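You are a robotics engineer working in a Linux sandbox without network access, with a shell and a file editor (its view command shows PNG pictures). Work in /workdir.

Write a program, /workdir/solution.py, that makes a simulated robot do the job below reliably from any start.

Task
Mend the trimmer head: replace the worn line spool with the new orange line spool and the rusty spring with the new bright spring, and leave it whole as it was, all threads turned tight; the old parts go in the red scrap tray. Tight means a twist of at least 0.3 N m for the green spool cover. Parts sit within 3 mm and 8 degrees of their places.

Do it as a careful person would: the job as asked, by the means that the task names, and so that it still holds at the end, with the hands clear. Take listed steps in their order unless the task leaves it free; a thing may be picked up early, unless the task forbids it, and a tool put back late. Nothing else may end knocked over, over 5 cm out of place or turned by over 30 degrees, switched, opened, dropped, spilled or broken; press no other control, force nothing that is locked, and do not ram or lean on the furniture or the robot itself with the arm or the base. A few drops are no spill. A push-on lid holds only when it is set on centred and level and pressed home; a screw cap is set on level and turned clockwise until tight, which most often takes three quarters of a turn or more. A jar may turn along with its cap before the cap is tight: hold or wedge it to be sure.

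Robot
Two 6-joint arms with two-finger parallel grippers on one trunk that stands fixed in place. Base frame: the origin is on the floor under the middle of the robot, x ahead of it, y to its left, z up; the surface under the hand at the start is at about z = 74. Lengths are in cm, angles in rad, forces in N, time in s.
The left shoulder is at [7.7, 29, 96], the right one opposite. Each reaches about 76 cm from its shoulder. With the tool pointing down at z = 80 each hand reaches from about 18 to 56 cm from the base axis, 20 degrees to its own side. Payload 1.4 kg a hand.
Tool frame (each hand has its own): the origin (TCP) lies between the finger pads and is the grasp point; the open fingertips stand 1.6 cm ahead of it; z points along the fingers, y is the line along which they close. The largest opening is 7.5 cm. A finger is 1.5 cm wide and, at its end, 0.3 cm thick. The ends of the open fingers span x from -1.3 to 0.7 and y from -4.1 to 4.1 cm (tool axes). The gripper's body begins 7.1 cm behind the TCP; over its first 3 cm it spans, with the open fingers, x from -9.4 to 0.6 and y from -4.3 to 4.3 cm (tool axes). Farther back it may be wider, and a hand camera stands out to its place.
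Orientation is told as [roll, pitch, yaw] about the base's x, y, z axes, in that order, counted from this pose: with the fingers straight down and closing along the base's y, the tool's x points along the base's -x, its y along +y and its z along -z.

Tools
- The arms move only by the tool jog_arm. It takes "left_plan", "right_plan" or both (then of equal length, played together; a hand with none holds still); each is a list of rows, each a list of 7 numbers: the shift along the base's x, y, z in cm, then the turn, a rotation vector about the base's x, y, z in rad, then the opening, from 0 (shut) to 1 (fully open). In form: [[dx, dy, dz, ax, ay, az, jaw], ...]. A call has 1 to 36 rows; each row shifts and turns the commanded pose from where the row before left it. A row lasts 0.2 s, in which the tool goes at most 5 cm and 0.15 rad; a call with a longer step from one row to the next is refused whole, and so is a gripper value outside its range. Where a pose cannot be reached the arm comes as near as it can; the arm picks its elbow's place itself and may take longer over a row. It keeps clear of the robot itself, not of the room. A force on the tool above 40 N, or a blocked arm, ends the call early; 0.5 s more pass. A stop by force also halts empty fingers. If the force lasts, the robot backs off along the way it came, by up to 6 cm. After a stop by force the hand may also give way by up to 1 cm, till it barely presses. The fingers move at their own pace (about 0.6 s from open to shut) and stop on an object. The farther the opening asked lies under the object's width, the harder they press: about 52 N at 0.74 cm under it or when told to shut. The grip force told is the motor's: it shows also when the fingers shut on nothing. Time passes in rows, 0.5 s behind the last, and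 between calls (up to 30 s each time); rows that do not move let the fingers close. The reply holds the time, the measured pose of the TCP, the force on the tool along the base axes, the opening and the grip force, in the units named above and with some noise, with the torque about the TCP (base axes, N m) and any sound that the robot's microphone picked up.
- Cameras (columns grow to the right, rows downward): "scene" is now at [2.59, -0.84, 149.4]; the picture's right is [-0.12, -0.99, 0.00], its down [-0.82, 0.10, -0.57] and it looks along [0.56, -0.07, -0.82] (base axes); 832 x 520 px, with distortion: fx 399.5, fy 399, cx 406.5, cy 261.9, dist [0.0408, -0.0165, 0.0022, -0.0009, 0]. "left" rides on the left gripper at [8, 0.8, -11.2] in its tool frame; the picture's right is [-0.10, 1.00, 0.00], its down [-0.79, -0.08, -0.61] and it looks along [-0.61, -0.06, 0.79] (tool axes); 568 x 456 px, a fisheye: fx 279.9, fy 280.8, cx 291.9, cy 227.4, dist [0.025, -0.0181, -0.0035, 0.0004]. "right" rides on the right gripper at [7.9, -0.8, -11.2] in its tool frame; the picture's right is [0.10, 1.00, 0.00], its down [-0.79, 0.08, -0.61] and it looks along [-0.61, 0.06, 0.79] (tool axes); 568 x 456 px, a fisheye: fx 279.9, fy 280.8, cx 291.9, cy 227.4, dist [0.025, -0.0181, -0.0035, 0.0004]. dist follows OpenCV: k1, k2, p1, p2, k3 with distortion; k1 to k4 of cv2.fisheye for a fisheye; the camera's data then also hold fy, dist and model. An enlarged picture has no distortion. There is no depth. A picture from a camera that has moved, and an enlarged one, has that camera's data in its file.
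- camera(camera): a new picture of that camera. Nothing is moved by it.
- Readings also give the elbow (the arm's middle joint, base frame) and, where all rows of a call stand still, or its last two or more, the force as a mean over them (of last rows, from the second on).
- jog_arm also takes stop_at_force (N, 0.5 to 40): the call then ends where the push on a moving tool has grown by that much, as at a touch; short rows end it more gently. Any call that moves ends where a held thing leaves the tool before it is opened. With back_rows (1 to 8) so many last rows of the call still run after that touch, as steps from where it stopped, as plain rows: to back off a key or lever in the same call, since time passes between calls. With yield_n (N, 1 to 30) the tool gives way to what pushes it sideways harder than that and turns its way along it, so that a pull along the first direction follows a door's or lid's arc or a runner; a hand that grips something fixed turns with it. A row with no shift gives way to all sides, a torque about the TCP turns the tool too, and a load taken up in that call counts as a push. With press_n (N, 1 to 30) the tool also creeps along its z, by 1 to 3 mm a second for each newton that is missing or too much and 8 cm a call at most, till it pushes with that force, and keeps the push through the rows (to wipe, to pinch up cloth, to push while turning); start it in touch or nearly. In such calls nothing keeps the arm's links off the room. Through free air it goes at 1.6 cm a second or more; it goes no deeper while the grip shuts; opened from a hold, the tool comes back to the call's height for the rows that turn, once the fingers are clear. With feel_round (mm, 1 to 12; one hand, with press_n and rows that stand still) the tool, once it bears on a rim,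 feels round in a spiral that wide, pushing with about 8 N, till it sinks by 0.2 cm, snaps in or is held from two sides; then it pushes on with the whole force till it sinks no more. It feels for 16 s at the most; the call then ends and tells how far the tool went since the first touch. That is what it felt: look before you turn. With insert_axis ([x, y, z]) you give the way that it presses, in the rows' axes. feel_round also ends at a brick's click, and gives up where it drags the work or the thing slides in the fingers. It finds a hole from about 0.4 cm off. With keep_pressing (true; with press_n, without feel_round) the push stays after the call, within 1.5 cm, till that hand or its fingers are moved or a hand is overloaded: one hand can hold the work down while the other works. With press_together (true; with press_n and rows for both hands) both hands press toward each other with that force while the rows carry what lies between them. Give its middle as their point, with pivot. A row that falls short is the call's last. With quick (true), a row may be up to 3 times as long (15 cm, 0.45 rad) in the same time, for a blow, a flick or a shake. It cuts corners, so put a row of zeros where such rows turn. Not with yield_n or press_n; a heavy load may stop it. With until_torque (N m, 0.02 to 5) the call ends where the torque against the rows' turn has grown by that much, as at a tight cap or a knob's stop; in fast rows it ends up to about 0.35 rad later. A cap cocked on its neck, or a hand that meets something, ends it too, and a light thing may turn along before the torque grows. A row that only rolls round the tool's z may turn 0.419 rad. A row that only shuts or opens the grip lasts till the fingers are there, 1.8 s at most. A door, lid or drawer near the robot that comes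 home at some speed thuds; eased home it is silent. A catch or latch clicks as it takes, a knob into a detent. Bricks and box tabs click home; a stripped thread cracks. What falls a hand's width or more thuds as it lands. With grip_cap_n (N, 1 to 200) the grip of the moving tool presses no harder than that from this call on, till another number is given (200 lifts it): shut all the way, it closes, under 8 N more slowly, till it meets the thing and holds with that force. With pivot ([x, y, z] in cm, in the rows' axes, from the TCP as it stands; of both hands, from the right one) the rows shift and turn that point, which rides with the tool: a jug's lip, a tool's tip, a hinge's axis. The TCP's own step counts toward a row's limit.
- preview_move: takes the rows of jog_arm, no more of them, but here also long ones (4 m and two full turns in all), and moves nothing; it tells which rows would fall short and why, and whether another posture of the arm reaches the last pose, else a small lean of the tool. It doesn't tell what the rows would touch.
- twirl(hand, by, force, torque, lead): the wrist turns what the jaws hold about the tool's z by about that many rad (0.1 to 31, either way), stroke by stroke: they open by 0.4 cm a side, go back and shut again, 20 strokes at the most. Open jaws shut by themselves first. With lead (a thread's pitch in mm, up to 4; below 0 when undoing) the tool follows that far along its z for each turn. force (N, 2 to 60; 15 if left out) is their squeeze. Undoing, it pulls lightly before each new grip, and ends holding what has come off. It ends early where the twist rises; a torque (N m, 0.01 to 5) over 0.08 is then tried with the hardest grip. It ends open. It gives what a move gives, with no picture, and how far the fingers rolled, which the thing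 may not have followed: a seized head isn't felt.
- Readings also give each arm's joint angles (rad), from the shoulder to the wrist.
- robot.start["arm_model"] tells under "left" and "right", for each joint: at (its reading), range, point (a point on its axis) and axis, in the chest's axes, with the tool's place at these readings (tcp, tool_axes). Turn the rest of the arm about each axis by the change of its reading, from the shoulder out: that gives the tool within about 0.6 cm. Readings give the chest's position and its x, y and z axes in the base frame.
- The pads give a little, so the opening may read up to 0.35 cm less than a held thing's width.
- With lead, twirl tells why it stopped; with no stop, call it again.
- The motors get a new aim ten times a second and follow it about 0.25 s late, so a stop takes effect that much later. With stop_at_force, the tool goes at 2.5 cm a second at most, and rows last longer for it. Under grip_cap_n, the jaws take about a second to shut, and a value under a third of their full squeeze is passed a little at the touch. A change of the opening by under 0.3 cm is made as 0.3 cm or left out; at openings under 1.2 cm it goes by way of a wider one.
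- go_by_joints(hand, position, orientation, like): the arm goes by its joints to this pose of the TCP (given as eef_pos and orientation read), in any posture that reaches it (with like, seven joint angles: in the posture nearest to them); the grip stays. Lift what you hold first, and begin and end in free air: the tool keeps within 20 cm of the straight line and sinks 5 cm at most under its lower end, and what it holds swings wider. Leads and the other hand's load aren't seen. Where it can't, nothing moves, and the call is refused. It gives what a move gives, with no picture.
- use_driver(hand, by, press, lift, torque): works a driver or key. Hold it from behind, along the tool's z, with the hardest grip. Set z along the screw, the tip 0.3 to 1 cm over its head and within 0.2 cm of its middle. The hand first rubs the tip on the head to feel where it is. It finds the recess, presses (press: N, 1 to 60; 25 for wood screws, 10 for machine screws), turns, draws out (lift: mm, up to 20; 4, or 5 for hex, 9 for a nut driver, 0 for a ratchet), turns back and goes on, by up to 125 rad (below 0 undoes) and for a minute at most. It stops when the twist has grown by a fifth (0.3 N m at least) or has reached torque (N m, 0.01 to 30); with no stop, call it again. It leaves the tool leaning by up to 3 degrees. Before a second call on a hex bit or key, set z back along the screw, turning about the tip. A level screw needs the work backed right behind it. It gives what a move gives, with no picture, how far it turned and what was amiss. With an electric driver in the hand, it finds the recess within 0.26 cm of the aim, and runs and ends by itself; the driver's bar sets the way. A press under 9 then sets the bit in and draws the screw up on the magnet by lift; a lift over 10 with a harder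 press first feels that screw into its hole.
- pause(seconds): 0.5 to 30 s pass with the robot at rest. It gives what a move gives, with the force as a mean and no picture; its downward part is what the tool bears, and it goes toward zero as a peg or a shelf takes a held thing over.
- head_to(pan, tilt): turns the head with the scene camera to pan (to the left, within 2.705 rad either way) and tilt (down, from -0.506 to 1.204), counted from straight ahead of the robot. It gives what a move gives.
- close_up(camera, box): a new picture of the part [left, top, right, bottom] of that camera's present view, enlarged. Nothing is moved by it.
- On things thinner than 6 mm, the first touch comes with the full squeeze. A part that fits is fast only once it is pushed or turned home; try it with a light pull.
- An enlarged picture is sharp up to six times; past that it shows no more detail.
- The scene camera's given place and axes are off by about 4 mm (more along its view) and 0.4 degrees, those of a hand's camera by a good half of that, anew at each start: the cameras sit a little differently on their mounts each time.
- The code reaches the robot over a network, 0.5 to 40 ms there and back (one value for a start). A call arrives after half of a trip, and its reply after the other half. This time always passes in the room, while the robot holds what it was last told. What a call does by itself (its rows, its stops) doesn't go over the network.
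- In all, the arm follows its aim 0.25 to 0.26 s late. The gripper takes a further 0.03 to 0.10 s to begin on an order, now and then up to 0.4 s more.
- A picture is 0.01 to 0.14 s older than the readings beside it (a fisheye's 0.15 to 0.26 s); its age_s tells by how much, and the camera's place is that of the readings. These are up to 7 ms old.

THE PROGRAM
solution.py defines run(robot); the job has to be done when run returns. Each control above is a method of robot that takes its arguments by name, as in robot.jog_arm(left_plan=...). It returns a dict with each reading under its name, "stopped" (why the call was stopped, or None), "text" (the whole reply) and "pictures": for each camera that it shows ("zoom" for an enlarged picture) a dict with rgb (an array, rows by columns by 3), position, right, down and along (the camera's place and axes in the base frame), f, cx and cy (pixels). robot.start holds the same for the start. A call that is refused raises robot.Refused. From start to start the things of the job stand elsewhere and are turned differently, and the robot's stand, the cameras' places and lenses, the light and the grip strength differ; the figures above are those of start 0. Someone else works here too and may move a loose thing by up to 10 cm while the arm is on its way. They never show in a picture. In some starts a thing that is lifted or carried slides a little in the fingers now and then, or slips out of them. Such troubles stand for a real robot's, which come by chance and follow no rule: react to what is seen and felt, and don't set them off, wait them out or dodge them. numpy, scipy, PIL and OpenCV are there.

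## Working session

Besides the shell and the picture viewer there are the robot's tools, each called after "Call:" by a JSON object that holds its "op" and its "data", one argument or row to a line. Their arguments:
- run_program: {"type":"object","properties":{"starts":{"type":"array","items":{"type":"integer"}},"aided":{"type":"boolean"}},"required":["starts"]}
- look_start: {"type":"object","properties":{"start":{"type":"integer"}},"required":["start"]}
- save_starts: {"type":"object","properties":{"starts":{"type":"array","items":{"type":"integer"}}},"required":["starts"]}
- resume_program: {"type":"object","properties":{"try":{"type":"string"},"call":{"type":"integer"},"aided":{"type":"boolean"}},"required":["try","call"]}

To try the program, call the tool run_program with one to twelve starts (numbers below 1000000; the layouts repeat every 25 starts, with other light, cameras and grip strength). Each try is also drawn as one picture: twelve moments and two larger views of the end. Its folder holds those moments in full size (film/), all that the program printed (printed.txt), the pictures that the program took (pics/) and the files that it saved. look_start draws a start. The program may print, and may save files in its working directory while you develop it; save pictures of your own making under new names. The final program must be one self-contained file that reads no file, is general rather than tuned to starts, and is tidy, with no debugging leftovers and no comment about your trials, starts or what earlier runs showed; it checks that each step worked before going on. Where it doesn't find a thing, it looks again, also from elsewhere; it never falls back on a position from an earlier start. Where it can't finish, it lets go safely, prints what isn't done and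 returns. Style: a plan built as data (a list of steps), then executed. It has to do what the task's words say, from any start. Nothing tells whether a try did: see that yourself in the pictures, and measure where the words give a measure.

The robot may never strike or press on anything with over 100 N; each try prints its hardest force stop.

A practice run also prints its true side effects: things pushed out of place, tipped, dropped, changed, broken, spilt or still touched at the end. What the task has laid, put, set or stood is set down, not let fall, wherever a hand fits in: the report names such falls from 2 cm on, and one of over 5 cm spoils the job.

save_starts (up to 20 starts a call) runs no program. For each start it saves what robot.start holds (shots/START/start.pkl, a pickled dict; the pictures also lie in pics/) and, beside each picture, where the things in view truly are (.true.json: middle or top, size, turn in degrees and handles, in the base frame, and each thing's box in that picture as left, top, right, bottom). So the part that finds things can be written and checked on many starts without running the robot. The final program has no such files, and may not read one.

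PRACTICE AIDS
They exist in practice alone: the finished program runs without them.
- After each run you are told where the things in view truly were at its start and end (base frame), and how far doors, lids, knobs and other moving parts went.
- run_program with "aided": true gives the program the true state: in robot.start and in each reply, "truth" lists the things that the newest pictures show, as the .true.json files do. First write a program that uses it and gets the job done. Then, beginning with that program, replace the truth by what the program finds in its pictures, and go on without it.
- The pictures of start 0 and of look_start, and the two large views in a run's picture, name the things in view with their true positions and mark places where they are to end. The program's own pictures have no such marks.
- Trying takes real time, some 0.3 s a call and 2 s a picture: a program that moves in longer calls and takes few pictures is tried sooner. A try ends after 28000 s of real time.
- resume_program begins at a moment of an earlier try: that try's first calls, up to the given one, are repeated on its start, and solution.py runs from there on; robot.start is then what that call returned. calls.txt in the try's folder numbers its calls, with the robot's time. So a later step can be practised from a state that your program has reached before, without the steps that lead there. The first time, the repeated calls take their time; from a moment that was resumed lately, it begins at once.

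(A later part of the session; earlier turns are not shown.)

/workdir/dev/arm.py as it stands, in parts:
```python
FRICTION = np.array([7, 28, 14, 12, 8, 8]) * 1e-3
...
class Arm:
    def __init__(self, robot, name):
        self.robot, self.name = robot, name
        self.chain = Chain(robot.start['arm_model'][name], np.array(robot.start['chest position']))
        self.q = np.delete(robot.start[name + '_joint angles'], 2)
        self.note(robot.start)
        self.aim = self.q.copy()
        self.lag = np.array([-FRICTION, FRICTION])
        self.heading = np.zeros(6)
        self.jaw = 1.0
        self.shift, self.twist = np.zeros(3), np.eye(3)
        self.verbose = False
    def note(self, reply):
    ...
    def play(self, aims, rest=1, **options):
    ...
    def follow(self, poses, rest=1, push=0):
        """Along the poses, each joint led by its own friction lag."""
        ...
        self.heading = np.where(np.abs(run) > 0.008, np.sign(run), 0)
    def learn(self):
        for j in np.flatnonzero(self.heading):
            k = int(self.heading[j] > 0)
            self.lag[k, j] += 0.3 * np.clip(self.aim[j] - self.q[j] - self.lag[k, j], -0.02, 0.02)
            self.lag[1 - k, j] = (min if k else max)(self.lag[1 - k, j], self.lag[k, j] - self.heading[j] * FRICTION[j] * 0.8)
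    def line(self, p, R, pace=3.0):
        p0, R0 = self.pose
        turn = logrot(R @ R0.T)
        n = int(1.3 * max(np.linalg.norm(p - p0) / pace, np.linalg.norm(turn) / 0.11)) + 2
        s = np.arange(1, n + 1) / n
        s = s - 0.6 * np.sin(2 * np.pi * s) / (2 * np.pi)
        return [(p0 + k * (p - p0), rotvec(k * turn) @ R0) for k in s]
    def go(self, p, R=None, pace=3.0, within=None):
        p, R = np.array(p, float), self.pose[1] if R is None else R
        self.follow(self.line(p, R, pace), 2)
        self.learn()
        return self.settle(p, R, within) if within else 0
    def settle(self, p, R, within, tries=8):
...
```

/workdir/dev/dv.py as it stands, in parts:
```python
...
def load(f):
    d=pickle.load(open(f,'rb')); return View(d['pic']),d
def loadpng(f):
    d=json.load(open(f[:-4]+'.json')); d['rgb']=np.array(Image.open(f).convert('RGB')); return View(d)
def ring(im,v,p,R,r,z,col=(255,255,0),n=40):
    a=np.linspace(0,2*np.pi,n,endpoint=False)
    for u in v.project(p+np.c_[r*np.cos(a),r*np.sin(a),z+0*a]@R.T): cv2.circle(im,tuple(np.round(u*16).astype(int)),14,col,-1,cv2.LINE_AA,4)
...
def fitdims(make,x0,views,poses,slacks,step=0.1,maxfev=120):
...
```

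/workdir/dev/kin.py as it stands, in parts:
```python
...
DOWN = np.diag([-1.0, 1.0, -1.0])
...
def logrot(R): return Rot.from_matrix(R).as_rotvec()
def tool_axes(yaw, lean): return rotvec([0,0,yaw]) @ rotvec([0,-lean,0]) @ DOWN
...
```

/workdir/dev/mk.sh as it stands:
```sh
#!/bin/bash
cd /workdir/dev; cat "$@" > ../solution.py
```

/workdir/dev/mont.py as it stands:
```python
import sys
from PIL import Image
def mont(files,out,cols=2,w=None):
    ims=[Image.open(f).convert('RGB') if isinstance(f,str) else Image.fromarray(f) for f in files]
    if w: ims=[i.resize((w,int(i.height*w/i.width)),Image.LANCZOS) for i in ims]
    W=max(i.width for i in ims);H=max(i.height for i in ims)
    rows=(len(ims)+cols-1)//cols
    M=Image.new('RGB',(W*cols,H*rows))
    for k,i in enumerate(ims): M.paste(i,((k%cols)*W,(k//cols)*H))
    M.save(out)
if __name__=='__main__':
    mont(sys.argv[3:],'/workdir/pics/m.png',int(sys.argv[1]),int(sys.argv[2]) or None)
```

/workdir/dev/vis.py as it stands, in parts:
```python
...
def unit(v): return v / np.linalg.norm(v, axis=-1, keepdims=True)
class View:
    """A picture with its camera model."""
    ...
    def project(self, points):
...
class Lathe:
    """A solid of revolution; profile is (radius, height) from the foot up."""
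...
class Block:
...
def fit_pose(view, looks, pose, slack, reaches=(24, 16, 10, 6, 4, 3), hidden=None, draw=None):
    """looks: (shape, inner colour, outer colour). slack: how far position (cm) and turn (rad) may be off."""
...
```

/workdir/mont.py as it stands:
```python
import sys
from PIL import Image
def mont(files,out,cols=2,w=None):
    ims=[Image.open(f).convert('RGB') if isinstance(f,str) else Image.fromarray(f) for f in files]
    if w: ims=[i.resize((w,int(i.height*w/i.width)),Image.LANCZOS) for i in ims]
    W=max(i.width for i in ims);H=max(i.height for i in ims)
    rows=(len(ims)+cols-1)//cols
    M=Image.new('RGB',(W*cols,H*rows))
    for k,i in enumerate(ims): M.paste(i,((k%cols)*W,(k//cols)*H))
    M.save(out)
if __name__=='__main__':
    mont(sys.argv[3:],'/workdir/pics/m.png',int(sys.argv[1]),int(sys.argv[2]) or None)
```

```bash
cd /workdir/dev && cat > x.py <<'EOF'
notf=lambda f:(lambda c:1-f(c))
COVER=Lathe([(4.42,0),(4.42,1.45),(4.35,1.55),(2.5,1.55),(2.5,3.2)]); BOARD=Block(5.5,8,0,1.8)
class X:
    def __init__(s,robot):
        s.robot=robot; s.A={h:Arm(robot,h) for h in('left','right')}; s.n=0; s.full={}; s.mount={}
        for h,a in s.A.items():
            a.jaw=0.0 if robot.start[h+'_finger_force']>3 else min(1,a.width/7.49)
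        for c in('scene','left','right'):
            pic=robot.start['pictures'].get(c) or robot.camera(camera=c)['pictures'][c]
            v=s.full[c]=View(pic)
            if c!='scene': p,R=s.A[c].read; s.mount[c]=(R.T@(v.eye-p),R.T@v.axes)
    def zoom(s,cam,P,rad,name):
        v=s.full[cam]
        if cam!='scene':
            p,R=s.A[cam].pose; v.eye=p+R@s.mount[cam][0]; v.axes=R@s.mount[cam][1]
        u=v.project(P)[0]; hh=v.K[0,0]*np.arctan(rad/np.linalg.norm(P-v.eye)); W,H=v.size
        r=s.robot.close_up(camera=cam,box=[int(max(0,u[0]-hh)),int(max(0,u[1]-hh)),int(min(W,u[0]+hh)),int(min(H,u[1]+hh))])
        pic=dict(r['pictures']['zoom']); pose=None
        if cam!='scene':
            a=s.A[cam]; pose=a.pose
            pic['position']=a.pose[0]+a.twist@(pic['position']-a.read[0])
            for k in('right','down','along'): pic[k]=a.twist@pic[k]
        pickle.dump(dict(pic=pic,cam=cam,truth=r.get('truth'),pose=pose),open(name+'.pkl','wb')); Image.fromarray(pic['rgb']).save(name+'.png')
        return View(pic)
    def fix(s,h,B,name):
        a=s.A[h]; v=s.zoom(h,B+[0,0,2],10,name)
        f=fit_pose(v,[(BOARD,is_wood,is_mat)],(B,np.eye(3)),[1,1,1,.08,.08,.08],(40,30,16,10,6,4,3))
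        p,R=a.pose; a.shift=B+f['R'].T@(p-f['p'])-a.read[0]; a.twist=f['R'].T@a.twist
        print('fix',name,'shift',a.shift,'twist',np.degrees(logrot(a.twist)),'share %.2f rms %.2f'%(f['share'],f['rms']))
    def truth(s,*names,tag=''):
        r=s.robot.camera(camera='scene'); T={t['name']:t for t in r['truth']}
        for n,t in T.items():
            if 'centre' in t and any(k in n for k in names): print('     TRUTH',tag,n,t['centre'],'yaw',t['yaw'],'tilt',t['tilt'],t['foot_top_z'])
        return T
    def show(s,h,tag='',*names):
        a=s.A[h]; r=a.reply; p,R=a.pose
        ex={k:v for k,v in r.items() if not k.startswith(('left','right','chest','head','t','pictures','stopped'))}
        print(tag,'t%.0f'%r['t'],p,np.degrees(Rot.from_matrix(R@DOWN).as_euler('xyz')).round(1),((a.aim-a.q)*1e3).round().astype(int),'F',r[h+'_contact_force'],'T',r[h+'_torque'],'w',a.width,r[h+'_finger_force'],ex or '',[(t['centre'],t['yaw'],t['tilt']) for t in r.get('truth',[]) if any(k in t['name'] for k in names)])
    def grip(s,h,cap):
        a=s.A[h]; a.jaw=0.0; a.play([],3,grip_cap_n=cap)
    def open(s,h,w=7.5):
        a=s.A[h]; a.jaw=w/7.5; a.play([],2)
def lean(h,P,deg,dy=0):
    return tool_axes(np.arctan2(P[1]-(30 if h=='left' else -30),P[0]-6)+np.radians(dy),np.radians(deg))
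EOF
cat > e5.py <<'EOF'
def run(robot):
    x=X(robot); B=np.array([51,3,74.]); a=x.A['left']; h='left'
    x.A['right'].go([25,-40,100],tool_axes(-0.4,0))
    G=B+[0,0,7.9]
    a.go(G+[0,0,8],lean(h,B,20)); x.fix(h,B,'f0')
    x.truth('cover','worn')
    for k in range(1):
        R=lean(h,B,20,-60); off=-0.2
        pose=lambda dy,dz:(G+[0,0,dz]+off*unit(lean(h,B,20,dy)[:,2]*[1,1,0]),lean(h,B,20,dy))
        a.go(*pose(-60,3),within=0.15); x.fix(h,B,'f1')
        a.go(*pose(-60,0),pace=0.7,within=0.1); x.fix(h,B,'f2'); a.settle(*pose(-60,0),0.1)
        x.show(h,'at','cover'); x.grip(h,40); x.show(h,'grip','cover'); x.fix(h,B,'f3'); x.zoom('scene',G,8,'s0')
        for dy in range(-60,60,15):
            a.follow([pose(d,0) for d in np.arange(dy+3,dy+15.1,3)],2); x.show(h,'turn','cover','worn')
        x.fix(h,B,'f4');x.truth('cover','worn')
        x.open(h); x.show(h,'open','cover')
EOF
./mk.sh kin.py base.py vis.py arm.py x.py e5.py
```

```text
(no output)
```

Call:
{"op": "run_program", "data": {
  "starts": [1],
  "aided": true
}}

```text
start 1: the program ran to its end; ended at 42 s after 27 calls; force stops 0; side effects: trimmer cover is still touched; picture: runs/011_start1/film.png
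truly, at the start (base frame, cm): bright spring middle [45.1, 21.1, 75.4], turned -151.0 degrees; orange line spool middle [43.1, 29.8, 76.9], turned -113.0 degrees; green spool cover middle [51.0, 3.0, 80.2], turned -90.0 degrees; worn line spool middle [51.0, 3.0, 80.1], turned -90.0 degrees; trimmer scrap top [54.5, -35.0, 74.4], turned -90.0 degrees
truly, at the end (base frame, cm): bright spring middle [45.1, 21.1, 75.4], turned -151.0 degrees; orange line spool middle [43.1, 29.8, 76.9], turned -113.0 degrees; green spool cover middle [51.0, 3.0, 80.3], turned 28.0 degrees; worn line spool middle [51.0, 3.0, 80.1], turned -90.0 degrees; trimmer scrap top [54.5, -35.0, 74.4], turned -90.0 degrees; leaflet middle [69.2, 3.4, 87.3], turned -87.0 degrees; red scrap tray middle [54.5, -35.0, 75.5], turned -90.0 degrees
 yaw -90.0 tilt 0 [77.2, 83.1]
fix f1 shift [-0.3   0.28 -0.39] twist [1.1  0.95 2.62] share 0.60 rms 0.15
fix f2 shift [-0.3   0.28 -0.53] twist [1.02 1.4  2.32] share 0.52 rms 0.17
at t21 [51.03  3.16 81.73] [ -0.5 -20.4 -91.1] [ -5 -30   8  14  -3   3] F [6.6, -4.8, -0.1] T [-0.01, -0.13, 0.01] w 7.5 0.0  [([51.0, 3.0, 80.2], -90.0, 0)]
grip t24 [51.05  3.2  81.74] [ -0.3 -20.2 -91.2] [ -5 -27   2  18  -6   3] F [10.5, -5.6, -0.4] T [0.14, 0.06, 0.0] w 5.1 33.7  [([51.0, 3.0, 80.2], -90.0, 0)]
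fix f3 shift [-0.31  0.28 -0.55] twist [1.12 1.32 2.34] share 0.51 rms 0.14
turn t26 [50.85  3.02 81.73] [  0.3 -20.  -78.3] [  3 -30  12 -19  15  43] F [16.0, -6.6, 0.0] T [0.11, 0.78, -0.53] w 5.1 34.1  [([51.0, 3.0, 80.2], -77.0, 0), ([51.0, 3.0, 80.1], -90.0, 0)]
turn t28 [50.8   3.06 81.74] [  0.2 -19.8 -62.2] [  3 -31  15 -20   9  26] F [11.8, -6.6, 0.3] T [-0.05, -0.29, -0.17] w 5.1 33.6  [([51.0, 3.0, 80.2], -61.0, 0), ([51.0, 3.0, 80.1], -90.0, 0)]
turn t30 [50.71  3.08 81.75] [  0.3 -19.9 -47.2] [  3 -25   4 -12   9  25] F [12.3, -5.8, -0.3] T [0.16, 0.04, -0.18] w 5.1 33.7  [([51.0, 3.0, 80.2], -46.0, 0), ([51.0, 3.0, 80.1], -90.0, 0)]
turn t32 [50.61  3.05 81.76] [  0.6 -19.6 -32.2] [  1 -27   9 -19   3  22] F [10.7, -5.7, 0.3] T [0.23, 0.15, -0.15] w 5.1 33.7  [([51.0, 3.0, 80.2], -31.0, 0), ([51.0, 3.0, 80.1], -90.0, 0)]
turn t34 [50.55  3.14 81.66] [  0.8 -19.8 -17.8] [  2  16 -27  17   5  33] F [-9.3, 6.1, -0.5] T [0.35, 0.01, -0.18] w 5.1 33.9  [([51.0, 3.0, 80.3], -16.0, 0), ([51.0, 3.0, 80.1], -90.0, 0)]
turn t36 [50.45  3.05 81.64] [  1.1 -19.9  -2.7] [  0  28 -27  15  -1  29] F [-11.4, 7.5, 0.0] T [0.38, 0.17, -0.2] w 5.1 33.7  [([51.0, 3.0, 80.3], -1.0, 0), ([51.0, 3.0, 80.1], -90.0, 0)]
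turn t38 [50.45  3.06 81.64] [  1.3 -20.   11.9] [  0  26 -23  11  -1  34] F [-11.7, 8.5, 0.0] T [0.52, 0.2, -0.17] w 5.1 34.0  [([51.0, 3.0, 80.3], 13.0, 0), ([51.0, 3.0, 80.1], -90.0, 0)]
turn t40 [50.4   2.98 81.65] [  1.6 -20.1  26.3] [ -1  23 -17   6   0  43] F [-6.9, 5.1, 0.8] T [0.65, 0.5, -0.16] w 5.1 34.0  [([51.0, 3.0, 80.3], 28.0, 0), ([51.0, 3.0, 80.1], -90.0, 0)]
fix f4 shift [-0.04  0.17 -0.39] twist [ 0.11 -0.73  2.25] share 0.72 rms 0.13
     TRUTH  green spool cover [51.0, 3.0, 80.3] yaw 28.0 tilt 0 [78.7, 81.9]
     TRUTH  worn line spool [51.0, 3.0, 80.1] yaw -90.0 tilt 0 [77.2, 83.1]
open t42 [50.93  2.51 81.94] [ -1.3 -21.9  27. ] [ -3  24 -16  20   3  43] F [0.7, 0.1, 0.2] T [-0.06, -0.07, 0.01] w 7.5 0.0  [([51.0, 3.0, 80.3], 28.0, 0)]
```

```bash
cd /workdir/dev && cat > e5.py <<'EOF'
def run(robot):
    x=X(robot); B=np.array([51,3,74.]); a=x.A['left']; h='left'
    x.A['right'].go([25,-40,100],tool_axes(-0.4,0))
    G=B+[0,0,7.9]
    a.go(G+[0,0,8],lean(h,B,20)); x.fix(h,B,'f0')
    pose=lambda dy,dz:(G+[0,0,dz]-0.2*unit(lean(h,B,20,dy)[:,2]*[1,1,0]),lean(h,B,20,dy))
    for k in range(10):
        dz=0.1*k
        a.follow([pose(d,dz+2) for d in np.arange(60 if k else 0,-60.1,-6)],2)
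        a.go(*pose(-60,dz),pace=0.7); x.fix(h,B,f'f{k}'); a.settle(*pose(-60,dz),0.1)
        x.grip(h,40); x.show(h,'grip','cover')
        for dy in range(-60,60,40):
            a.follow([pose(d,dz+(d+60)/1200) for d in np.arange(dy+4,dy+40.1,4)],2); x.show(h,'turn','cover','worn')
        z=a.pose[0][2]
        a.follow([pose(60,dz+u) for u in np.linspace(0.2,1.5,6)],2); x.show(h,'lift','cover','worn')
        if a.pose[0][2]-z>0.8: break
        a.follow([pose(60,dz+u) for u in np.linspace(0.3,0.1,3)],2)
        x.open(h); a.go(*pose(60,dz+2))
    a.go(*pose(60,dz+6),pace=0.7); x.show(h,'up','cover','worn')
    a.go(*pose(0,dz+6)); x.show(h,'up','cover','worn'); x.fix(h,B,'up')
    P=np.array([38,6,74+3.3]); a.go(P+[0,0,11],lean(h,P,20)); x.show(h,'over','cover'); x.zoom(h,a.pose[0]-[0,0,2],7,'held')
    a.go(P+[0,0,1],pace=2,within=0.2); x.show(h,'low','cover')
    a.go(P+[0,0,-0.3],pace=0.5); x.show(h,'down','cover'); x.open(h); a.go(P+[0,0,12]); x.show(h,'off','cover')
    a.go([25,40,100],tool_axes(0.4,0))
    x.truth('cover','worn','rusty'); x.zoom('scene',B+[0,0,4],7,'s0')
EOF
./mk.sh kin.py base.py vis.py arm.py x.py e5.py
```

```text
(no output)
```

Call:
{"op": "run_program", "data": {
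  "starts": [1],
  "aided": true
}}

```text
start 1: the program ran to its end; ended at 248 s after 143 calls; force stops 0; side effects: none; picture: runs/012_start1/film.png
truly, at the start (base frame, cm): bright spring middle [45.1, 21.1, 75.4], turned -151.0 degrees; orange line spool middle [43.1, 29.8, 76.9], turned -113.0 degrees; green spool cover middle [51.0, 3.0, 80.2], turned -90.0 degrees; worn line spool middle [51.0, 3.0, 80.1], turned -90.0 degrees; trimmer scrap top [54.5, -35.0, 74.4], turned -90.0 degrees
truly, at the end (base frame, cm): bright spring middle [45.1, 21.1, 75.4], turned -151.0 degrees; orange line spool middle [43.1, 29.8, 76.9], turned -113.0 degrees; green spool cover middle [37.5, 5.6, 75.6], turned -84.0 degrees; worn line spool middle [51.0, 2.9, 80.1], turned -90.0 degrees; trimmer scrap top [54.5, -35.0, 74.4], turned -90.0 degrees; red scrap tray middle [54.5, -35.0, 75.5], turned -90.0 degrees
3.0, 80.1], -90.0, 0)]
lift t193 [50.64  3.17 82.62] [  2.2 -20.   27.2] [-11 -77 -24  15 -34  61] F [-11.9, 8.0, -12.8] T [0.53, 0.13, -0.17] w 5.05 33.0  [([51.0, 3.0, 80.8], -101.0, 0), ([51.0, 3.0, 80.1], -90.0, 0)]
fix f6 shift [-0.28  0.28 -0.34] twist [1.12 1.06 2.31] share 0.51 rms 0.16
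grip t213 [51.01  3.2  82.37] [  0.6 -20.2 -90.5] [  -5   93 -153   76    7   30] F [-7.1, 2.3, 2.9] T [-0.15, -0.16, -0.01] w 5.03 37.2  [([51.0, 3.0, 80.8], -101.0, 0)]
turn t216 [50.69  3.07 82.61] [  1.9 -20.6 -51.8] [ -5 -19 -52  42 -17  44] F [13.3, -6.7, -1.6] T [0.01, 0.12, -0.1] w 5.03 37.7  [([51.0, 3.0, 80.8], -62.0, 0), ([51.0, 3.0, 80.1], -90.0, 0)]
turn t219 [50.41  3.01 82.38] [  1.8 -19.1 -13.2] [ -5  38 -15 -10  -8  67] F [-10.6, 9.2, 4.1] T [-0.2, 0.05, -0.3] w 5.0 35.2  [([51.0, 3.0, 80.8], -25.0, 0), ([51.0, 2.9, 80.1], -90.0, 0)]
turn t222 [50.78  2.95 82.38] [  3.4 -19.5  20.7] [  0   6  58 -35   6 171] F [-10.7, 11.0, 2.9] T [-0.65, 0.08, -1.4] w 5.0 30.6  [([51.0, 3.0, 80.8], -25.0, 0), ([51.0, 2.9, 80.1], -90.0, 0)]
lift t224 [50.94  2.99 84.15] [  1.1 -19.9  28.4] [ -7 -84  34 -32 -26  51] F [2.4, -2.2, -4.8] T [0.03, -0.1, -0.11] w 5.0 30.5  [([51.0, 2.7, 82.3], -18.0, 2), ([51.0, 2.8, 80.1], -89.0, 0)]
up t227 [51.08  2.75 89.53] [ -0.4 -20.6  29.1] [ -4 -34  73 -44 -26  45] F [-8.3, 6.3, -1.0] T [0.06, -0.07, -0.03] w 5.0 31.0  [([51.3, 2.5, 87.9], -18.0, 3), ([51.0, 2.9, 80.1], -90.0, 0)]
up t231 [50.77  3.13 88.5 ] [  1.8 -21.  -33.5] [-15 -20 -51  39 -39  23] F [14.5, -9.8, 2.1] T [0.06, 0.04, 0.11] w 5.0 30.9  [([50.6, 3.0, 86.7], -80.0, 1), ([51.0, 2.9, 80.1], -90.0, 0)]
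fix up shift [-0.31  0.04 -0.52] twist [0.2  0.65 2.58] share 0.63 rms 0.07
over t234 [37.71  5.46 88.73] [  0.4 -21.7 -37.6] [-11 -27 -19  23 -34  39] F [6.4, -3.1, -0.6] T [0.08, 0.02, -0.04] w 5.0 31.0  [([37.8, 5.9, 87.2], -85.0, 1)]
low t238 [37.94  6.11 78.09] [  0.7 -21.5 -38.3] [-23  13 -16  21 -40  45] F [-1.9, 0.6, 2.1] T [0.11, -0.03, -0.01] w 5.0 30.5  [([38.0, 6.5, 76.7], -86.0, 2)]
down t240 [37.83  5.84 76.88] [  0.6 -21.4 -38.6] [ -9  48  -1   4 -24  43] F [-2.1, 3.5, 12.4] T [-0.05, 0.46, -0.1] w 4.95 33.6  [([37.7, 6.6, 75.6], -83.0, 0)]
off t244 [38.04  5.99 89.72] [  1.3 -24.  -38.8] [-14 -19 -54  44 -29  37] F [-0.5, 0.8, -5.5] T [-0.06, -0.11, -0.04] w 7.5 0.0  [([37.5, 5.6, 75.6], -84.0, 0)]
     TRUTH  green spool cover [37.5, 5.6, 75.6] yaw -84.0 tilt 0 [74.0, 77.2]
     TRUTH  worn line spool [51.0, 2.9, 80.1] yaw -90.0 tilt 0 [77.2, 83.1]
```

```bash
cd /workdir; D=$(ls -d runs/*/ | tail -1); sed 's/ F \[[^]]*\]//' $D/printed.txt | cut -c1-200; tail -2 $D/calls.txt; python3 mont.py 3 500 $D/{up,held,s0}.png
```

```text
fix f0 shift [-0.16  0.24 -0.37] twist [-0.07  0.37  2.83] share 0.77 rms 0.07
fix f0 shift [-0.14  0.57 -0.43] twist [1.23 1.11 2.79] share 0.52 rms 0.14
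grip t26 [51.19  3.37 81.83] [  0.2 -19.6 -91.3] [ -2 -30   7  11   9  -3] T [0.01, 0.11, 0.02] w 5.1 34.0  [([51.0, 3.0, 80.2], -90.0, 0)]
turn t29 [50.91  3.24 81.86] [  0.9 -19.8 -52.2] [  4 -25   6  -6   0  25] T [0.2, 0.18, -0.19] w 5.1 33.5  [([51.0, 3.0, 80.2], -51.0, 0), ([51.0, 3.0, 80.1], -90.0, 0)]
turn t32 [50.67  3.25 81.75] [  1.3 -20.1 -12.3] [  2  32 -32  21  -7  26] T [0.24, 0.1, -0.18] w 5.1 33.9  [([51.0, 3.0, 80.3], -11.0, 0), ([51.0, 3.0, 80.1], -90.0, 0)]
turn t34 [50.53  3.14 81.77] [  1.9 -20.3  26.8] [ 1 17 -5 -6 -8 34] T [0.5, 0.45, -0.17] w 5.1 34.2  [([51.0, 3.0, 80.3], 29.0, 0), ([51.0, 3.0, 80.1], -90.0, 0)]
lift t37 [50.73  3.36 82.  ] [  1.6 -20.1  27.5] [ -6 -42 -41  37 -20  30] T [0.7, 0.19, -0.14] w 5.1 33.7  [([51.0, 3.0, 80.3], 29.0, 0), ([51.0, 3.0, 80.1], -90.0, 0)]
fix f1 shift [-0.28  0.31 -0.37] twist [1.13 1.11 2.48] share 0.52 rms 0.14
grip t54 [51.06  3.22 81.91] [  0.1 -20.1 -91.2] [-7 -5 -2 12 -3 -6] T [0.09, 0.08, 0.03] w 5.1 33.7  [([51.0, 3.0, 80.3], 29.0, 0)]
turn t57 [50.76  3.11 82.  ] [  0.3 -19.7 -52. ] [  3 -28   9 -13   7  23] T [0.06, -0.1, -0.17] w 5.1 33.6  [([51.0, 3.0, 80.3], 68.0, 0), ([51.0, 3.0, 80.1], -90.0, 0)]
turn t60 [50.52  3.12 81.9 ] [  0.9 -19.7 -12.6] [  1  31 -28  15   3  30] T [0.32, 0.06, -0.15] w 5.1 33.3  [([51.0, 3.0, 80.4], 108.0, 0), ([51.0, 3.0, 80.1], -90.0, 0)]
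turn t62 [50.41  2.97 81.9 ] [  1.5 -20.1  26.7] [ -1  26 -20   6   0  35] T [0.54, 0.5, -0.19] w 5.1 33.5  [([51.0, 3.0, 80.4], 147.0, 0), ([51.0, 3.0, 80.1], -90.0, 0)]
lift t65 [50.53  3.11 82.11] [  1.3 -20.   27.2] [-10 -35 -57  48 -17  31] T [0.7, 0.2, -0.16] w 5.1 33.4  [([51.0, 3.0, 80.4], 147.0, 0), ([51.0, 3.0, 80.1], -90.0, 0)]
fix f2 shift [-0.39  0.37 -0.37] twist [1.19 1.15 2.23] share 0.53 rms 0.14
grip t86 [50.92  3.31 82.09] [  0.6 -20.2 -90.5] [ -11   68 -128   97  -13   37] T [0.02, -0.06, -0.09] w 5.1 33.7  [([51.0, 3.0, 80.4], 148.0, 0)]
turn t88 [50.6   3.16 82.22] [  1.6 -20.  -53.4] [ -3  -5 -29  14  -6  50] T [-0.02, 0.29, -0.19] w 5.1 33.8  [([51.0, 3.0, 80.4], -175.0, 0), ([51.0, 3.0, 80.1], -90.0, 0)]
turn t91 [50.35  3.08 82.1 ] [  2.  -19.4 -13.8] [ -6  32 -14  -5 -10  53] T [-0.16, -0.17, -0.2] w 5.1 34.3  [([51.0, 3.0, 80.5], -135.0, 0), ([51.0, 3.0, 80.1], -90.0, 0)]
turn t94 [50.24  2.9  82.12] [  2.7 -18.8  25.7] [ -1  -8  64 -65   9  57] T [-0.14, 0.07, -0.16] w 5.1 34.2  [([51.0, 3.0, 80.5], -96.0, 0), ([51.0, 3.0, 80.1], -90.0, 0)]
lift t96 [50.41  3.12 82.35] [  2.6 -18.9  26.6] [-10 -73  25 -22   6  47] T [-0.06, 0.04, -0.16] w 5.1 33.7  [([51.0, 3.0, 80.5], -95.0, 0), ([51.0, 3.0, 80.1], -90.0, 0)]
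fix f3 shift [-0.31  0.31 -0.38] twist [1.18 1.12 2.36] share 0.52 rms 0.15
grip t118 [50.97  3.47 82.19] [  1.2 -19.9 -90.7] [  -5   26 -101  114   -3   45] T [0.17, 0.28, 0.02] w 5.1 37.8  [([51.0, 3.0, 80.5], -94.0, 0)]
turn t121 [50.55  3.3  82.25] [  1.7 -19.8 -53. ] [ -2  -9 -36  16 -11  54] T [-0.01, 0.09, -0.16] w 5.1 37.5  [([51.0, 3.0, 80.5], -56.0, 0), ([51.0, 3.0, 80.1], -90.0, 0)]
turn t124 [50.16  3.08 82.13] [  2.1 -18.8 -13.6] [ -8  34 -13 -12 -11  58] T [0.02, 0.08, -0.17] w 5.1 37.3  [([51.0, 3.0, 80.6], -17.0, 0), ([51.0, 3.0, 80.1], -90.0, 0)]
turn t127 [50.1   2.71 82.11] [  2.8 -18.7  26.1] [ -6  -7  64 -66   8  54] T [-0.31, -0.14, -0.14] w 5.1 37.2  [([51.0, 3.0, 80.6], 23.0, 0), ([51.0, 3.0, 80.1], -90.0, 0)]
lift t129 [50.25  2.99 82.37] [  2.6 -18.7  27. ] [-13 -81  20 -21  -8  46] T [0.01, -0.11, -0.15] w 5.1 37.7  [([51.0, 3.0, 80.6], 23.0, 0), ([51.0, 3.0, 80.1], -90.0, 0)]
fix f4 shift [-0.27  0.3  -0.36] twist [1.12 1.12 2.31] share 0.52 rms 0.15
grip t150 [50.98  2.95 82.21] [  0.6 -20.9 -90.8] [  -6   80 -150   81  -15   22] T [0.03, 0.03, -0.02] w 5.08 33.8  [([51.0, 3.0, 80.6], 23.0, 0)]
turn t153 [50.83  2.96 82.38] [  1.7 -20.7 -52.8] [ -4 -18 -32  31  -8  55] T [-0.15, 0.04, -0.18] w 5.08 33.6  [([51.0, 3.0, 80.6], 62.0, 0), ([51.0, 3.0, 80.1], -90.0, 0)]
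turn t156 [50.59  2.97 82.21] [  2.2 -20.  -12.9] [ -8  32 -21   8 -21  55] T [-0.03, -0.09, -0.14] w 5.08 34.2  [([51.0, 3.0, 80.7], 101.0, 0), ([51.0, 3.0, 80.1], -90.0, 0)]
turn t159 [50.47  2.89 82.19] [  2.8 -19.7  26.2] [ -3   2  50 -50  -6  65] T [-0.02, 0.2, -0.19] w 5.08 34.1  [([51.0, 3.0, 80.7], 141.0, 0), ([51.0, 3.0, 80.1], -90.0, 0)]
lift t161 [50.63  3.13 82.5 ] [  2.6 -19.7  27.1] [-11 -87  14 -10 -28  55] T [0.34, 0.04, -0.16] w 5.08 33.5  [([51.0, 3.0, 80.7], 141.0, 0), ([51.0, 3.0, 80.1], -90.0, 0)]
fix f5 shift [-0.27  0.32 -0.35] twist [1.15 1.1  2.36] share 0.53 rms 0.14
grip t182 [51.05  3.05 82.28] [  0.6 -20.9 -90.6] [  -4   87 -151   57   -3   30] T [0.12, 0.18, 0.01] w 5.05 37.6  [([51.0, 3.0, 80.7], 141.0, 0)]
turn t185 [50.84  3.01 82.48] [  1.7 -20.7 -52.7] [ -2 -23 -34  32  -6  59] T [-0.06, -0.03, -0.16] w 5.05 33.8  [([51.0, 3.0, 80.7], 179.0, 0), ([51.0, 3.0, 80.1], -90.0, 0)]
turn t188 [50.62  2.99 82.32] [  2.2 -19.7 -13. ] [ -7  31 -14  -3 -20  61] T [-0.06, -0.06, -0.16] w 5.05 33.3  [([51.0, 3.0, 80.8], -141.0, 0), ([51.0, 3.0, 80.1], -90.0, 0)]
turn t191 [50.5   2.92 82.31] [  2.7 -19.9  26.2] [ -3  13  35 -42  -8  70] T [0.18, 0.24, -0.15] w 5.05 33.3  [([51.0, 3.0, 80.8], -102.0, 0), ([51.0, 3.0, 80.1], -90.0, 0)]
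lift t193 [50.64  3.17 82.62] [  2.2 -20.   27.2] [-11 -77 -24  15 -34  61] T [0.53, 0.13, -0.17] w 5.05 33.0  [([51.0, 3.0, 80.8], -101.0, 0), ([51.0, 3.0, 80.1], -90.0, 0)]
fix f6 shift [-0.28  0.28 -0.34] twist [1.12 1.06 2.31] share 0.51 rms 0.16
grip t213 [51.01  3.2  82.37] [  0.6 -20.2 -90.5] [  -5   93 -153   76    7   30] T [-0.15, -0.16, -0.01] w 5.03 37.2  [([51.0, 3.0, 80.8], -101.0, 0)]
turn t216 [50.69  3.07 82.61] [  1.9 -20.6 -51.8] [ -5 -19 -52  42 -17  44] T [0.01, 0.12, -0.1] w 5.03 37.7  [([51.0, 3.0, 80.8], -62.0, 0), ([51.0, 3.0, 80.1], -90.0, 0)]
turn t219 [50.41  3.01 82.38] [  1.8 -19.1 -13.2] [ -5  38 -15 -10  -8  67] T [-0.2, 0.05, -0.3] w 5.0 35.2  [([51.0, 3.0, 80.8], -25.0, 0), ([51.0, 2.9, 80.1], -90.0, 0)]
turn t222 [50.78  2.95 82.38] [  3.4 -19.5  20.7] [  0   6  58 -35   6 171] T [-0.65, 0.08, -1.4] w 5.0 30.6  [([51.0, 3.0, 80.8], -25.0, 0), ([51.0, 2.9, 80.1], -90.0, 0)]
lift t224 [50.94  2.99 84.15] [  1.1 -19.9  28.4] [ -7 -84  34 -32 -26  51] T [0.03, -0.1, -0.11] w 5.0 30.5  [([51.0, 2.7, 82.3], -18.0, 2), ([51.0, 2.8, 80.1], -89.0, 0)]
up t227 [51.08  2.75 89.53] [ -0.4 -20.6  29.1] [ -4 -34  73 -44 -26  45] T [0.06, -0.07, -0.03] w 5.0 31.0  [([51.3, 2.5, 87.9], -18.0, 3), ([51.0, 2.9, 80.1], -90.0, 0)]
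up t231 [50.77  3.13 88.5 ] [  1.8 -21.  -33.5] [-15 -20 -51  39 -39  23] T [0.06, 0.04, 0.11] w 5.0 30.9  [([50.6, 3.0, 86.7], -80.0, 1), ([51.0, 2.9, 80.1], -90.0, 0)]
fix up shift [-0.31  0.04 -0.52] twist [0.2  0.65 2.58] share 0.63 rms 0.07
over t234 [37.71  5.46 88.73] [  0.4 -21.7 -37.6] [-11 -27 -19  23 -34  39] T [0.08, 0.02, -0.04] w 5.0 31.0  [([37.8, 5.9, 87.2], -85.0, 1)]
low t238 [37.94  6.11 78.09] [  0.7 -21.5 -38.3] [-23  13 -16  21 -40  45] T [0.11, -0.03, -0.01] w 5.0 30.5  [([38.0, 6.5, 76.7], -86.0, 2)]
down t240 [37.83  5.84 76.88] [  0.6 -21.4 -38.6] [ -9  48  -1   4 -24  43] T [-0.05, 0.46, -0.1] w 4.95 33.6  [([37.7, 6.6, 75.6], -83.0, 0)]
off t244 [38.04  5.99 89.72] [  1.3 -24.  -38.8] [-14 -19 -54  44 -29  37] T [-0.06, -0.11, -0.04] w 7.5 0.0  [([37.5, 5.6, 75.6], -84.0, 0)]
     TRUTH  green spool cover [37.5, 5.6, 75.6] yaw -84.0 tilt 0 [74.0, 77.2]
     TRUTH  worn line spool [51.0, 2.9, 80.1] yaw -90.0 tilt 0 [77.2, 83.1]
142 248.1 s camera
143 248.1 s close_up
```

View /workdir/pics/m.png

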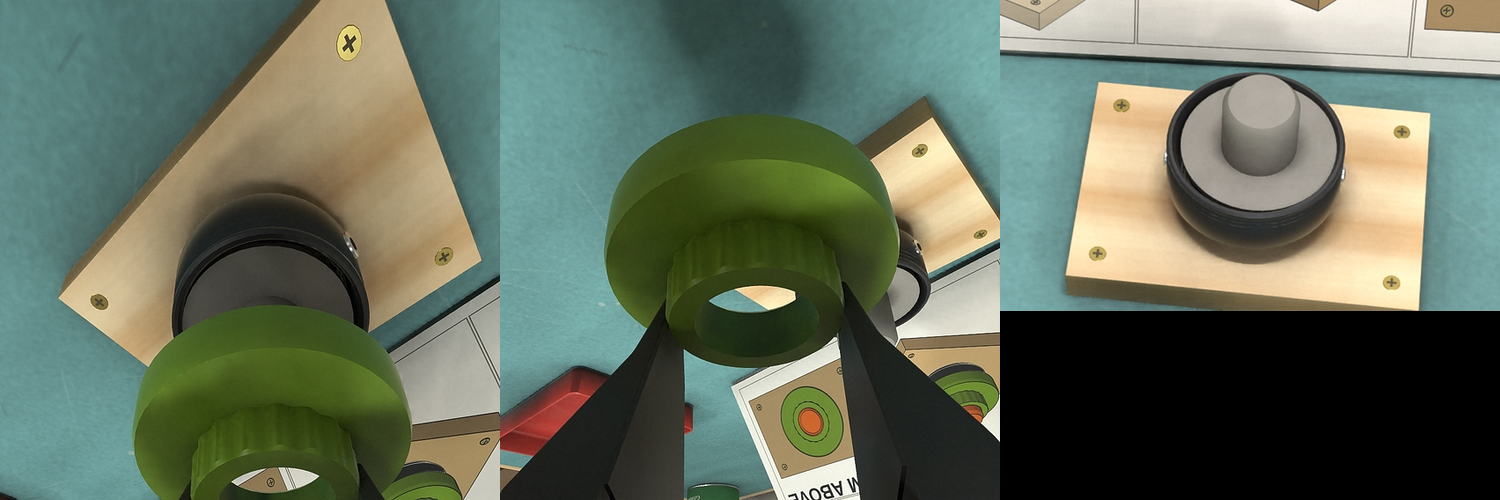

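```bash
cd /workdir/dev
cat > t1.py <<'EOF'
from dv import *
V=[loadpng('../runs/004_start0/pics/005_zoom.png'),load('../runs/005_start0/sz2.pkl')[0]]
S=[[1,1,.3,.01,.01,.1]]*2
ms=lambda x:[(Lathe([(3.5,0),(3.5,x[0]),(x[1],x[0]),(x[1],x[2]-x[0]),(3.5,x[2]-x[0]),(3.5,x[2]),(x[3],x[2]),(x[3],x[4]),(x[5],5.85)]),is_orange,notf(is_orange))]
P=[(np.array([62.2,15.2,73.7]),np.eye(3))]*2
xs=fitdims(ms,[.25,3.3,2.5,1.55,5.4,1.3],V,P,S,maxfev=250)
ims=[]
v=V[0]; im=v.rgb.astype(np.uint8).copy()
c=fit_pose(v,ms(xs),P[0],S[0],draw=im); print(c['p'],c['share'],c['rms'])
for r,z in [(3.5,xs[2]),(xs[3],xs[2]),(xs[5],5.85)]: ring(im,v,c['p'],c['R'],r,z)
ims.append(im[100:,200:650])
for n in ('up','s0'):
    v,d=load(f'../runs/012_start1/{n}.pkl'); im=v.rgb.astype(np.uint8).copy()
    b=fit_pose(v,[(Block(5.5,8,0,1.8),is_wood,is_mat)],(np.array([51,3,74]),np.eye(3)),[1,1,1,.05,.05,.05] if n=='up' else S[0],(40,30,16,10,6,4,3))
    im=(255*(im/255.)**0.5).astype(np.uint8)
    for r,z in [(4.0,1.8),(4.0,5.85),(3.7,5.85),(xs[5],9.07)]: ring(im,v,b['p'],b['R'],r,z,n=24)
    ims.append(im[150:450,150:470] if n=='up' else im[80:450,230:620])
mont(ims,'../pics/m.png',3,500)
N=['../runs/012_start1/%s.pkl'%n for n in('held','f0','f1','f3')]+['../runs/005_start0/hz%d.pkl'%i for i in range(4)]
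V=[load(n)[0] for n in N]; P=[(np.array([37.8,5.9,85.6]),np.eye(3))]+[(np.array([51,3,78.7]),np.eye(3))]*7
mc=lambda x:[(Lathe([(x[0],0),(x[0],x[1]),(x[2],x[3]),(2.5,x[3]),(2.5,3.2)]),is_green,notf(is_green))]
fitdims(mc,[4.42,1.4,4.3,1.55],V,P,[[1,1,1,.1,.1,.1]]*8,step=0.05,maxfev=150)
EOF
python3 t1.py
```

```text
dims [0.293, 3.281, 2.439, 1.585, 5.51, 1.291] 0.8716649574966023
[62.29 15.36 73.72] 0.6742857142857143 0.5346554890648285
dims [4.394, 1.373, 4.322, 1.598] 0.5217291534453153
```

View /workdir/pics/m.png

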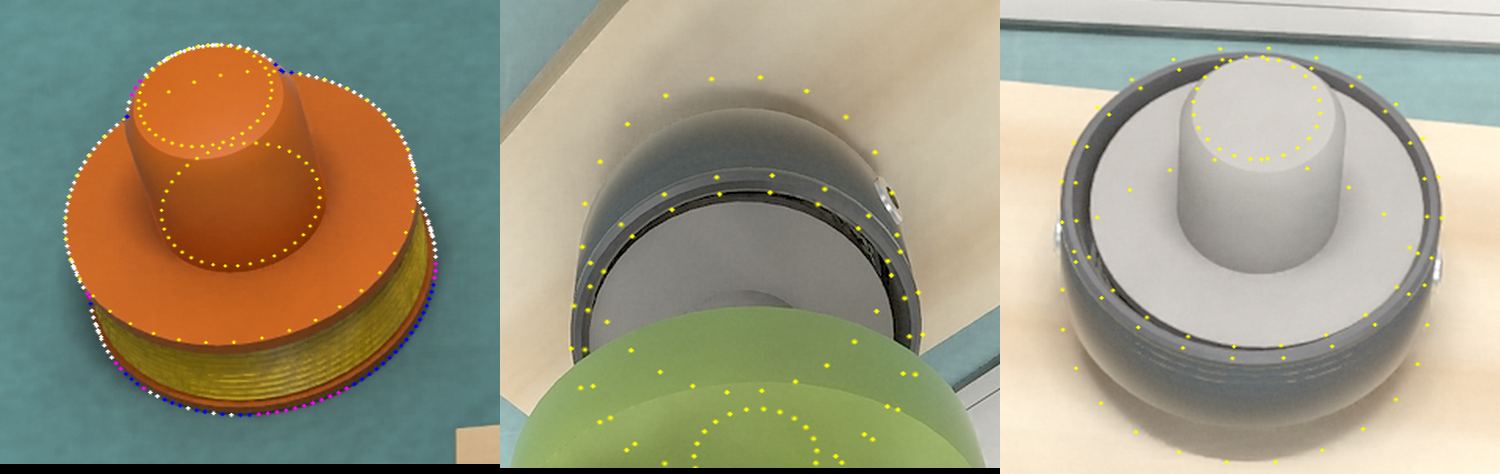

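```bash
cd /workdir/dev && python3 - <<'EOF'
s=open('arm.py').read()
a=s.index("    def learn(self):"); b=s.index("    def line(")
s=s[:a]+"""    def learn(self):
        surplus = np.abs(self.heading) * (self.aim - self.q) - self.heading * self.lag[1]
        self.aim = self.aim - 0.5 * np.clip(surplus, -0.03, 0.03)
        band = np.clip(self.lag[1] + 0.15 * self.heading * surplus, 0.5 * FRICTION, 1.8 * FRICTION)
        self.lag = np.array([-band, band]); self.surplus = surplus
"""+s[b:]
s=s.replace("robot.start['arm_model'][name]","robot.start.get('arm_model',MODEL)[name]").replace("self.verbose = False","self.verbose = False; self.surplus = np.zeros(6)")
open('arm.py','w').write(s)
import pickle
m=pickle.load(open('../shots/1/start.pkl','rb'))['arm_model']
open('model.py','w').write('MODEL=%r\n'%m)
s=open('x.py').read()
s=s.replace("a=s.A[h]; a.jaw=w/7.5; a.play([],2)","a=s.A[h]; held=a.jaw==0; a.jaw=w/7.5; a.play([],2); s.show(h,'opened')\n        if held: a.aim=a.q.copy()")
s=s.replace(".round().astype(int),'F'",".round().astype(int),(a.surplus*1e3).round().astype(int),'F'")
open('x.py','w').write(s)
EOF
cat > e6.py <<'EOF'
def run(robot):
    print('arm_model' in robot.start, robot.start['pictures'].keys())
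    x=X(robot); B=np.array([51,3,74.]); a=x.A['right']; h='right'; T=np.array([54.5,-35,74.4])
    R=lean(h,B,25); back=-0.3*unit(R[:,2]*[1,1,0])
    G=B+[0,0,8.3]+back
    a.go(G+[-3,-3,12],R); a.go(G+[0,0,5],R); x.fix(h,B,'f0')
    a.go(G,R,pace=1,within=0.1); x.show(h,'at'); x.grip(h,30); x.show(h,'grip','worn')
    a.go(G+[0,0,1],R,pace=0.5); x.show(h,'up','worn')
    a.go(G+[0,0,5],R,pace=0.7); x.show(h,'up','worn','rusty'); x.fix(h,B,'f1')
    P=T+[0,-4,5.1]; R2=lean(h,P,25)
    a.go(P+[0,0,7],R2); x.show(h,'over','worn'); x.zoom(h,a.pose[0]-[0,0,3],7,'held')
    x.truth('rusty'); x.zoom('scene',B+[0,0,4],6,'s0')
    a.go(P+[0,0,-0.2],R2,pace=1); x.show(h,'down','worn'); x.open(h,6); a.go(P+[0,0,8],R2); x.show(h,'off','worn')
    x.open(h,3.6)
    G=B+[0,0,5.4]+back
    a.go(G+[0,0,7],R); x.show(h,'over');a.go(G+[0,0,3],R); x.fix(h,B,'f2'); x.zoom(h,B+[0,0,4.5],4,'z2')
    a.go(G,R,pace=0.7,within=0.1); x.show(h,'at','rusty'); x.zoom(h,B+[0,0,4.5],4,'z3');x.zoom('scene',B+[0,0,4],6,'s1')
    x.grip(h,12); x.show(h,'grip','rusty')
    a.go(G+[0,0,1],R,pace=0.5); x.show(h,'up','rusty')
    a.go(G+[0,0,6],R,pace=0.7); x.show(h,'up','rusty'); x.zoom(h,B+[0,0,7],6,'z4')
    P=T+[0,5,2.6]; R2=lean(h,P,25)
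    a.go(P+[0,0,8],R2); x.show(h,'over','rusty'); x.zoom('scene',B+[0,0,4],6,'s2')
    a.go(P+[0,0,-0.1],R2,pace=1); x.show(h,'down','rusty'); x.open(h,4); a.go(P+[0,0,10],R2); x.show(h,'off','rusty')
    a.go([25,-40,100],tool_axes(-0.4,0))
EOF
./mk.sh kin.py base.py model.py vis.py arm.py x.py e6.py
```

```text
(no output)
```

Call:
{"op": "resume_program", "data": {
  "try": "012_start1",
  "call": 141,
  "aided": true
}}

```text
start 1: the program ran to its end; ended at 319 s after 44 calls; force stops 0; side effects: none; picture: runs/013_start1/film.png
truly, at the start (base frame, cm): bright spring middle [45.1, 21.1, 75.4], turned -151.0 degrees; orange line spool middle [43.1, 29.8, 76.9], turned -113.0 degrees; green spool cover middle [51.0, 3.0, 80.2], turned -90.0 degrees; worn line spool middle [51.0, 3.0, 80.1], turned -90.0 degrees; trimmer scrap top [54.5, -35.0, 74.4], turned -90.0 degrees
truly, at the end (base frame, cm): bright spring middle [45.1, 21.1, 75.4], turned -151.0 degrees; orange line spool middle [43.1, 29.8, 76.9], turned -113.0 degrees; green spool cover middle [37.5, 5.6, 75.6], turned -84.0 degrees; worn line spool middle [55.0, -39.0, 77.3], turned -137.0 degrees; rusty spring middle [52.8, -29.9, 75.4], turned -90.0 degrees; trimmer scrap top [54.5, -35.0, 74.4], turned -90.0 degrees; red scrap tray middle [54.5, -35.0, 75.5], turned -90.0 degrees
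84.9], -136.0, 1)]
     TRUTH  rusty spring [51.0, 3.0, 78.6] yaw -90.0 tilt 0 [77.2, 80.0]
down t278 [ 54.28 -38.85  79.26] [  0.3 -24.9 -10.6] [ -9  31  13 -12  -9 -14] [  0   6 -12   4   3   0] F [1.3, 0.6, 3.2] T [-0.01, 0.11, -0.13] w 3.3 27.3  [([54.9, -39.1, 77.8], -136.0, 1)]
opened t280 [ 54.26 -38.87  79.21] [  0.3 -24.7 -10.5] [ -8  30  14 -13  -8 -12] [  0   6 -12   4   3   0] F [-2.4, 1.6, 2.8] T [-0.03, 0.08, -0.11] w 6.0 0.1  []
off t282 [ 54.08 -38.9   86.01] [ -0.  -23.9 -10.4] [ -3 -36 -34  27  10  -3] [  0 -14 -32  27   0   0] F [0.9, 1.5, -4.7] T [0.03, -0.12, -0.06] w 6.0 0.0  [([55.0, -39.0, 77.3], -137.0, 0)]
opened t283 [ 54.09 -38.92  86.05] [ -0.  -24.  -10.5] [ -3 -35 -36  28  10  -4] [  0 -14 -32  27   0   0] F [1.6, 0.9, -3.4] T [0.07, -0.06, -0.04] w 3.58 0.1  []
over t288 [50.59  2.6  85.76] [  0.2 -24.3  36.4] [  9  31 -32  22  -7  -9] [  3  -1 -21  10   6   5] F [-13.8, -11.6, -2.8] T [0.0, -0.07, -0.09] w 3.58 0.1  []
fix f2 shift [ 0.08 -0.01 -0.37] twist [1.53 0.25 0.88] share 0.73 rms 0.20
at t296 [50.78  2.83 79.58] [ -0.2 -25.3  36.3] [  9   0 -10  12  13  14] [ 0 -4 -5  0  0  0] F [-3.5, -4.4, -1.6] T [0.09, -0.06, 0.1] w 3.58 0.1  [([51.0, 3.0, 78.6], -90.0, 0)]
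grip t299 [50.75  2.91 79.6 ] [ -0.3 -25.3  36.5] [ 8 -1 -7 10 12 14] [ 0 -4 -5  0  0  0] F [-2.5, -3.1, -0.6] T [0.08, -0.03, 0.11] w 1.82 14.6  [([51.0, 2.9, 78.6], -90.0, 0)]
up t301 [50.86  2.65 80.36] [  0.1 -25.2  36.2] [ -4 -25 -25  21  -7  13] [  0   0 -13  11   0   0] F [1.2, 1.3, -4.5] T [-0.01, -0.15, 0.04] w 1.82 15.1  [([51.0, 2.9, 79.3], -90.0, 0)]
up t304 [50.69  2.83 85.41] [ -0.1 -24.7  36.5] [  7 -35 -14  11   9  13] [  0   0  11 -12   0   0] F [-0.2, -1.0, -5.1] T [0.1, -0.06, 0.03] w 1.82 15.1  [([50.9, 2.9, 84.3], -90.0, 1)]
over t308 [ 54.58 -29.87  85.08] [ -0.  -25.4   0.3] [-10  32 -20   1  -9 -10] [-3  3 -3  0  0  2] F [-9.6, 0.5, 0.1] T [0.01, 0.04, -0.09] w 1.82 14.8  [([55.0, -29.9, 84.5], -126.0, 1)]
down t312 [ 54.3  -29.93  76.96] [ -0.  -24.7   0.2] [-10  33  16 -17  -7   8] [ 0  5 -5 -5  0  0] F [1.5, 0.4, 3.7] T [-0.04, 0.14, 0.01] w 1.82 15.0  [([54.8, -30.0, 76.4], -126.0, 1)]
opened t313 [ 54.22 -29.95  76.8 ] [ -0.  -24.7   0.2] [-10  33  10 -10  -6   8] [ 0  5 -5 -5  0  0] F [1.3, 0.6, 3.5] T [-0.03, 0.12, -0.02] w 4.03 0.0  []
off t315 [ 53.82 -30.42  85.45] [  0.1 -23.3  -0.6] [  1 -39 -34  25   3   9] [  0 -15 -31  18   0   0] F [-0.4, 0.3, -4.7] T [-0.08, -0.11, 0.06] w 4.03 0.2  [([52.8, -29.9, 75.4], -90.0, 90)]
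```

```bash
cd /workdir; D=$(ls -d runs/*/ | tail -1); echo $D; head -c -2900 $D/printed.txt | sed 's/ T \[[^]]*\]//' | cut -c1-220; tail -2 $D/calls.txt; python3 mont.py 3 450 $D/{s0,z2,z3,s1,z4,s2}.png
```

```text
runs/013_start1/
True dict_keys([])
fix f0 shift [ 0.01  0.07 -0.33] twist [1.59 0.44 0.85] share 0.76 rms 0.16
at t262 [50.76  2.85 82.23] [ -0.  -25.   36.2] [  3 -29  -7  -3   8   9] [  1  -4  14 -10   1   8] F [2.0, 1.1, -2.6] w 7.5 0.2  []
grip t265 [50.76  2.9  82.28] [ -0.  -25.1  36.2] [  2 -29  -6  -3   8   9] [  1  -4  14 -10   1   8] F [-0.6, -1.1, -0.4] w 3.3 26.8  [([51.0, 2.9, 80.1], -90.0, 0)]
up t266 [50.84  2.76 82.53] [  0.  -25.   36.2] [ -5 -30 -25  25   1  -3] [  0  -7 -17  24   0   0] F [-0.8, 0.1, -4.6] w 3.3 27.3  [([51.0, 2.9, 80.4], -90.0, 0)]
up t270 [50.46  2.64 86.44] [ -0.  -23.6  3
184 315.1 s jog_arm
185 319.2 s jog_arm
```

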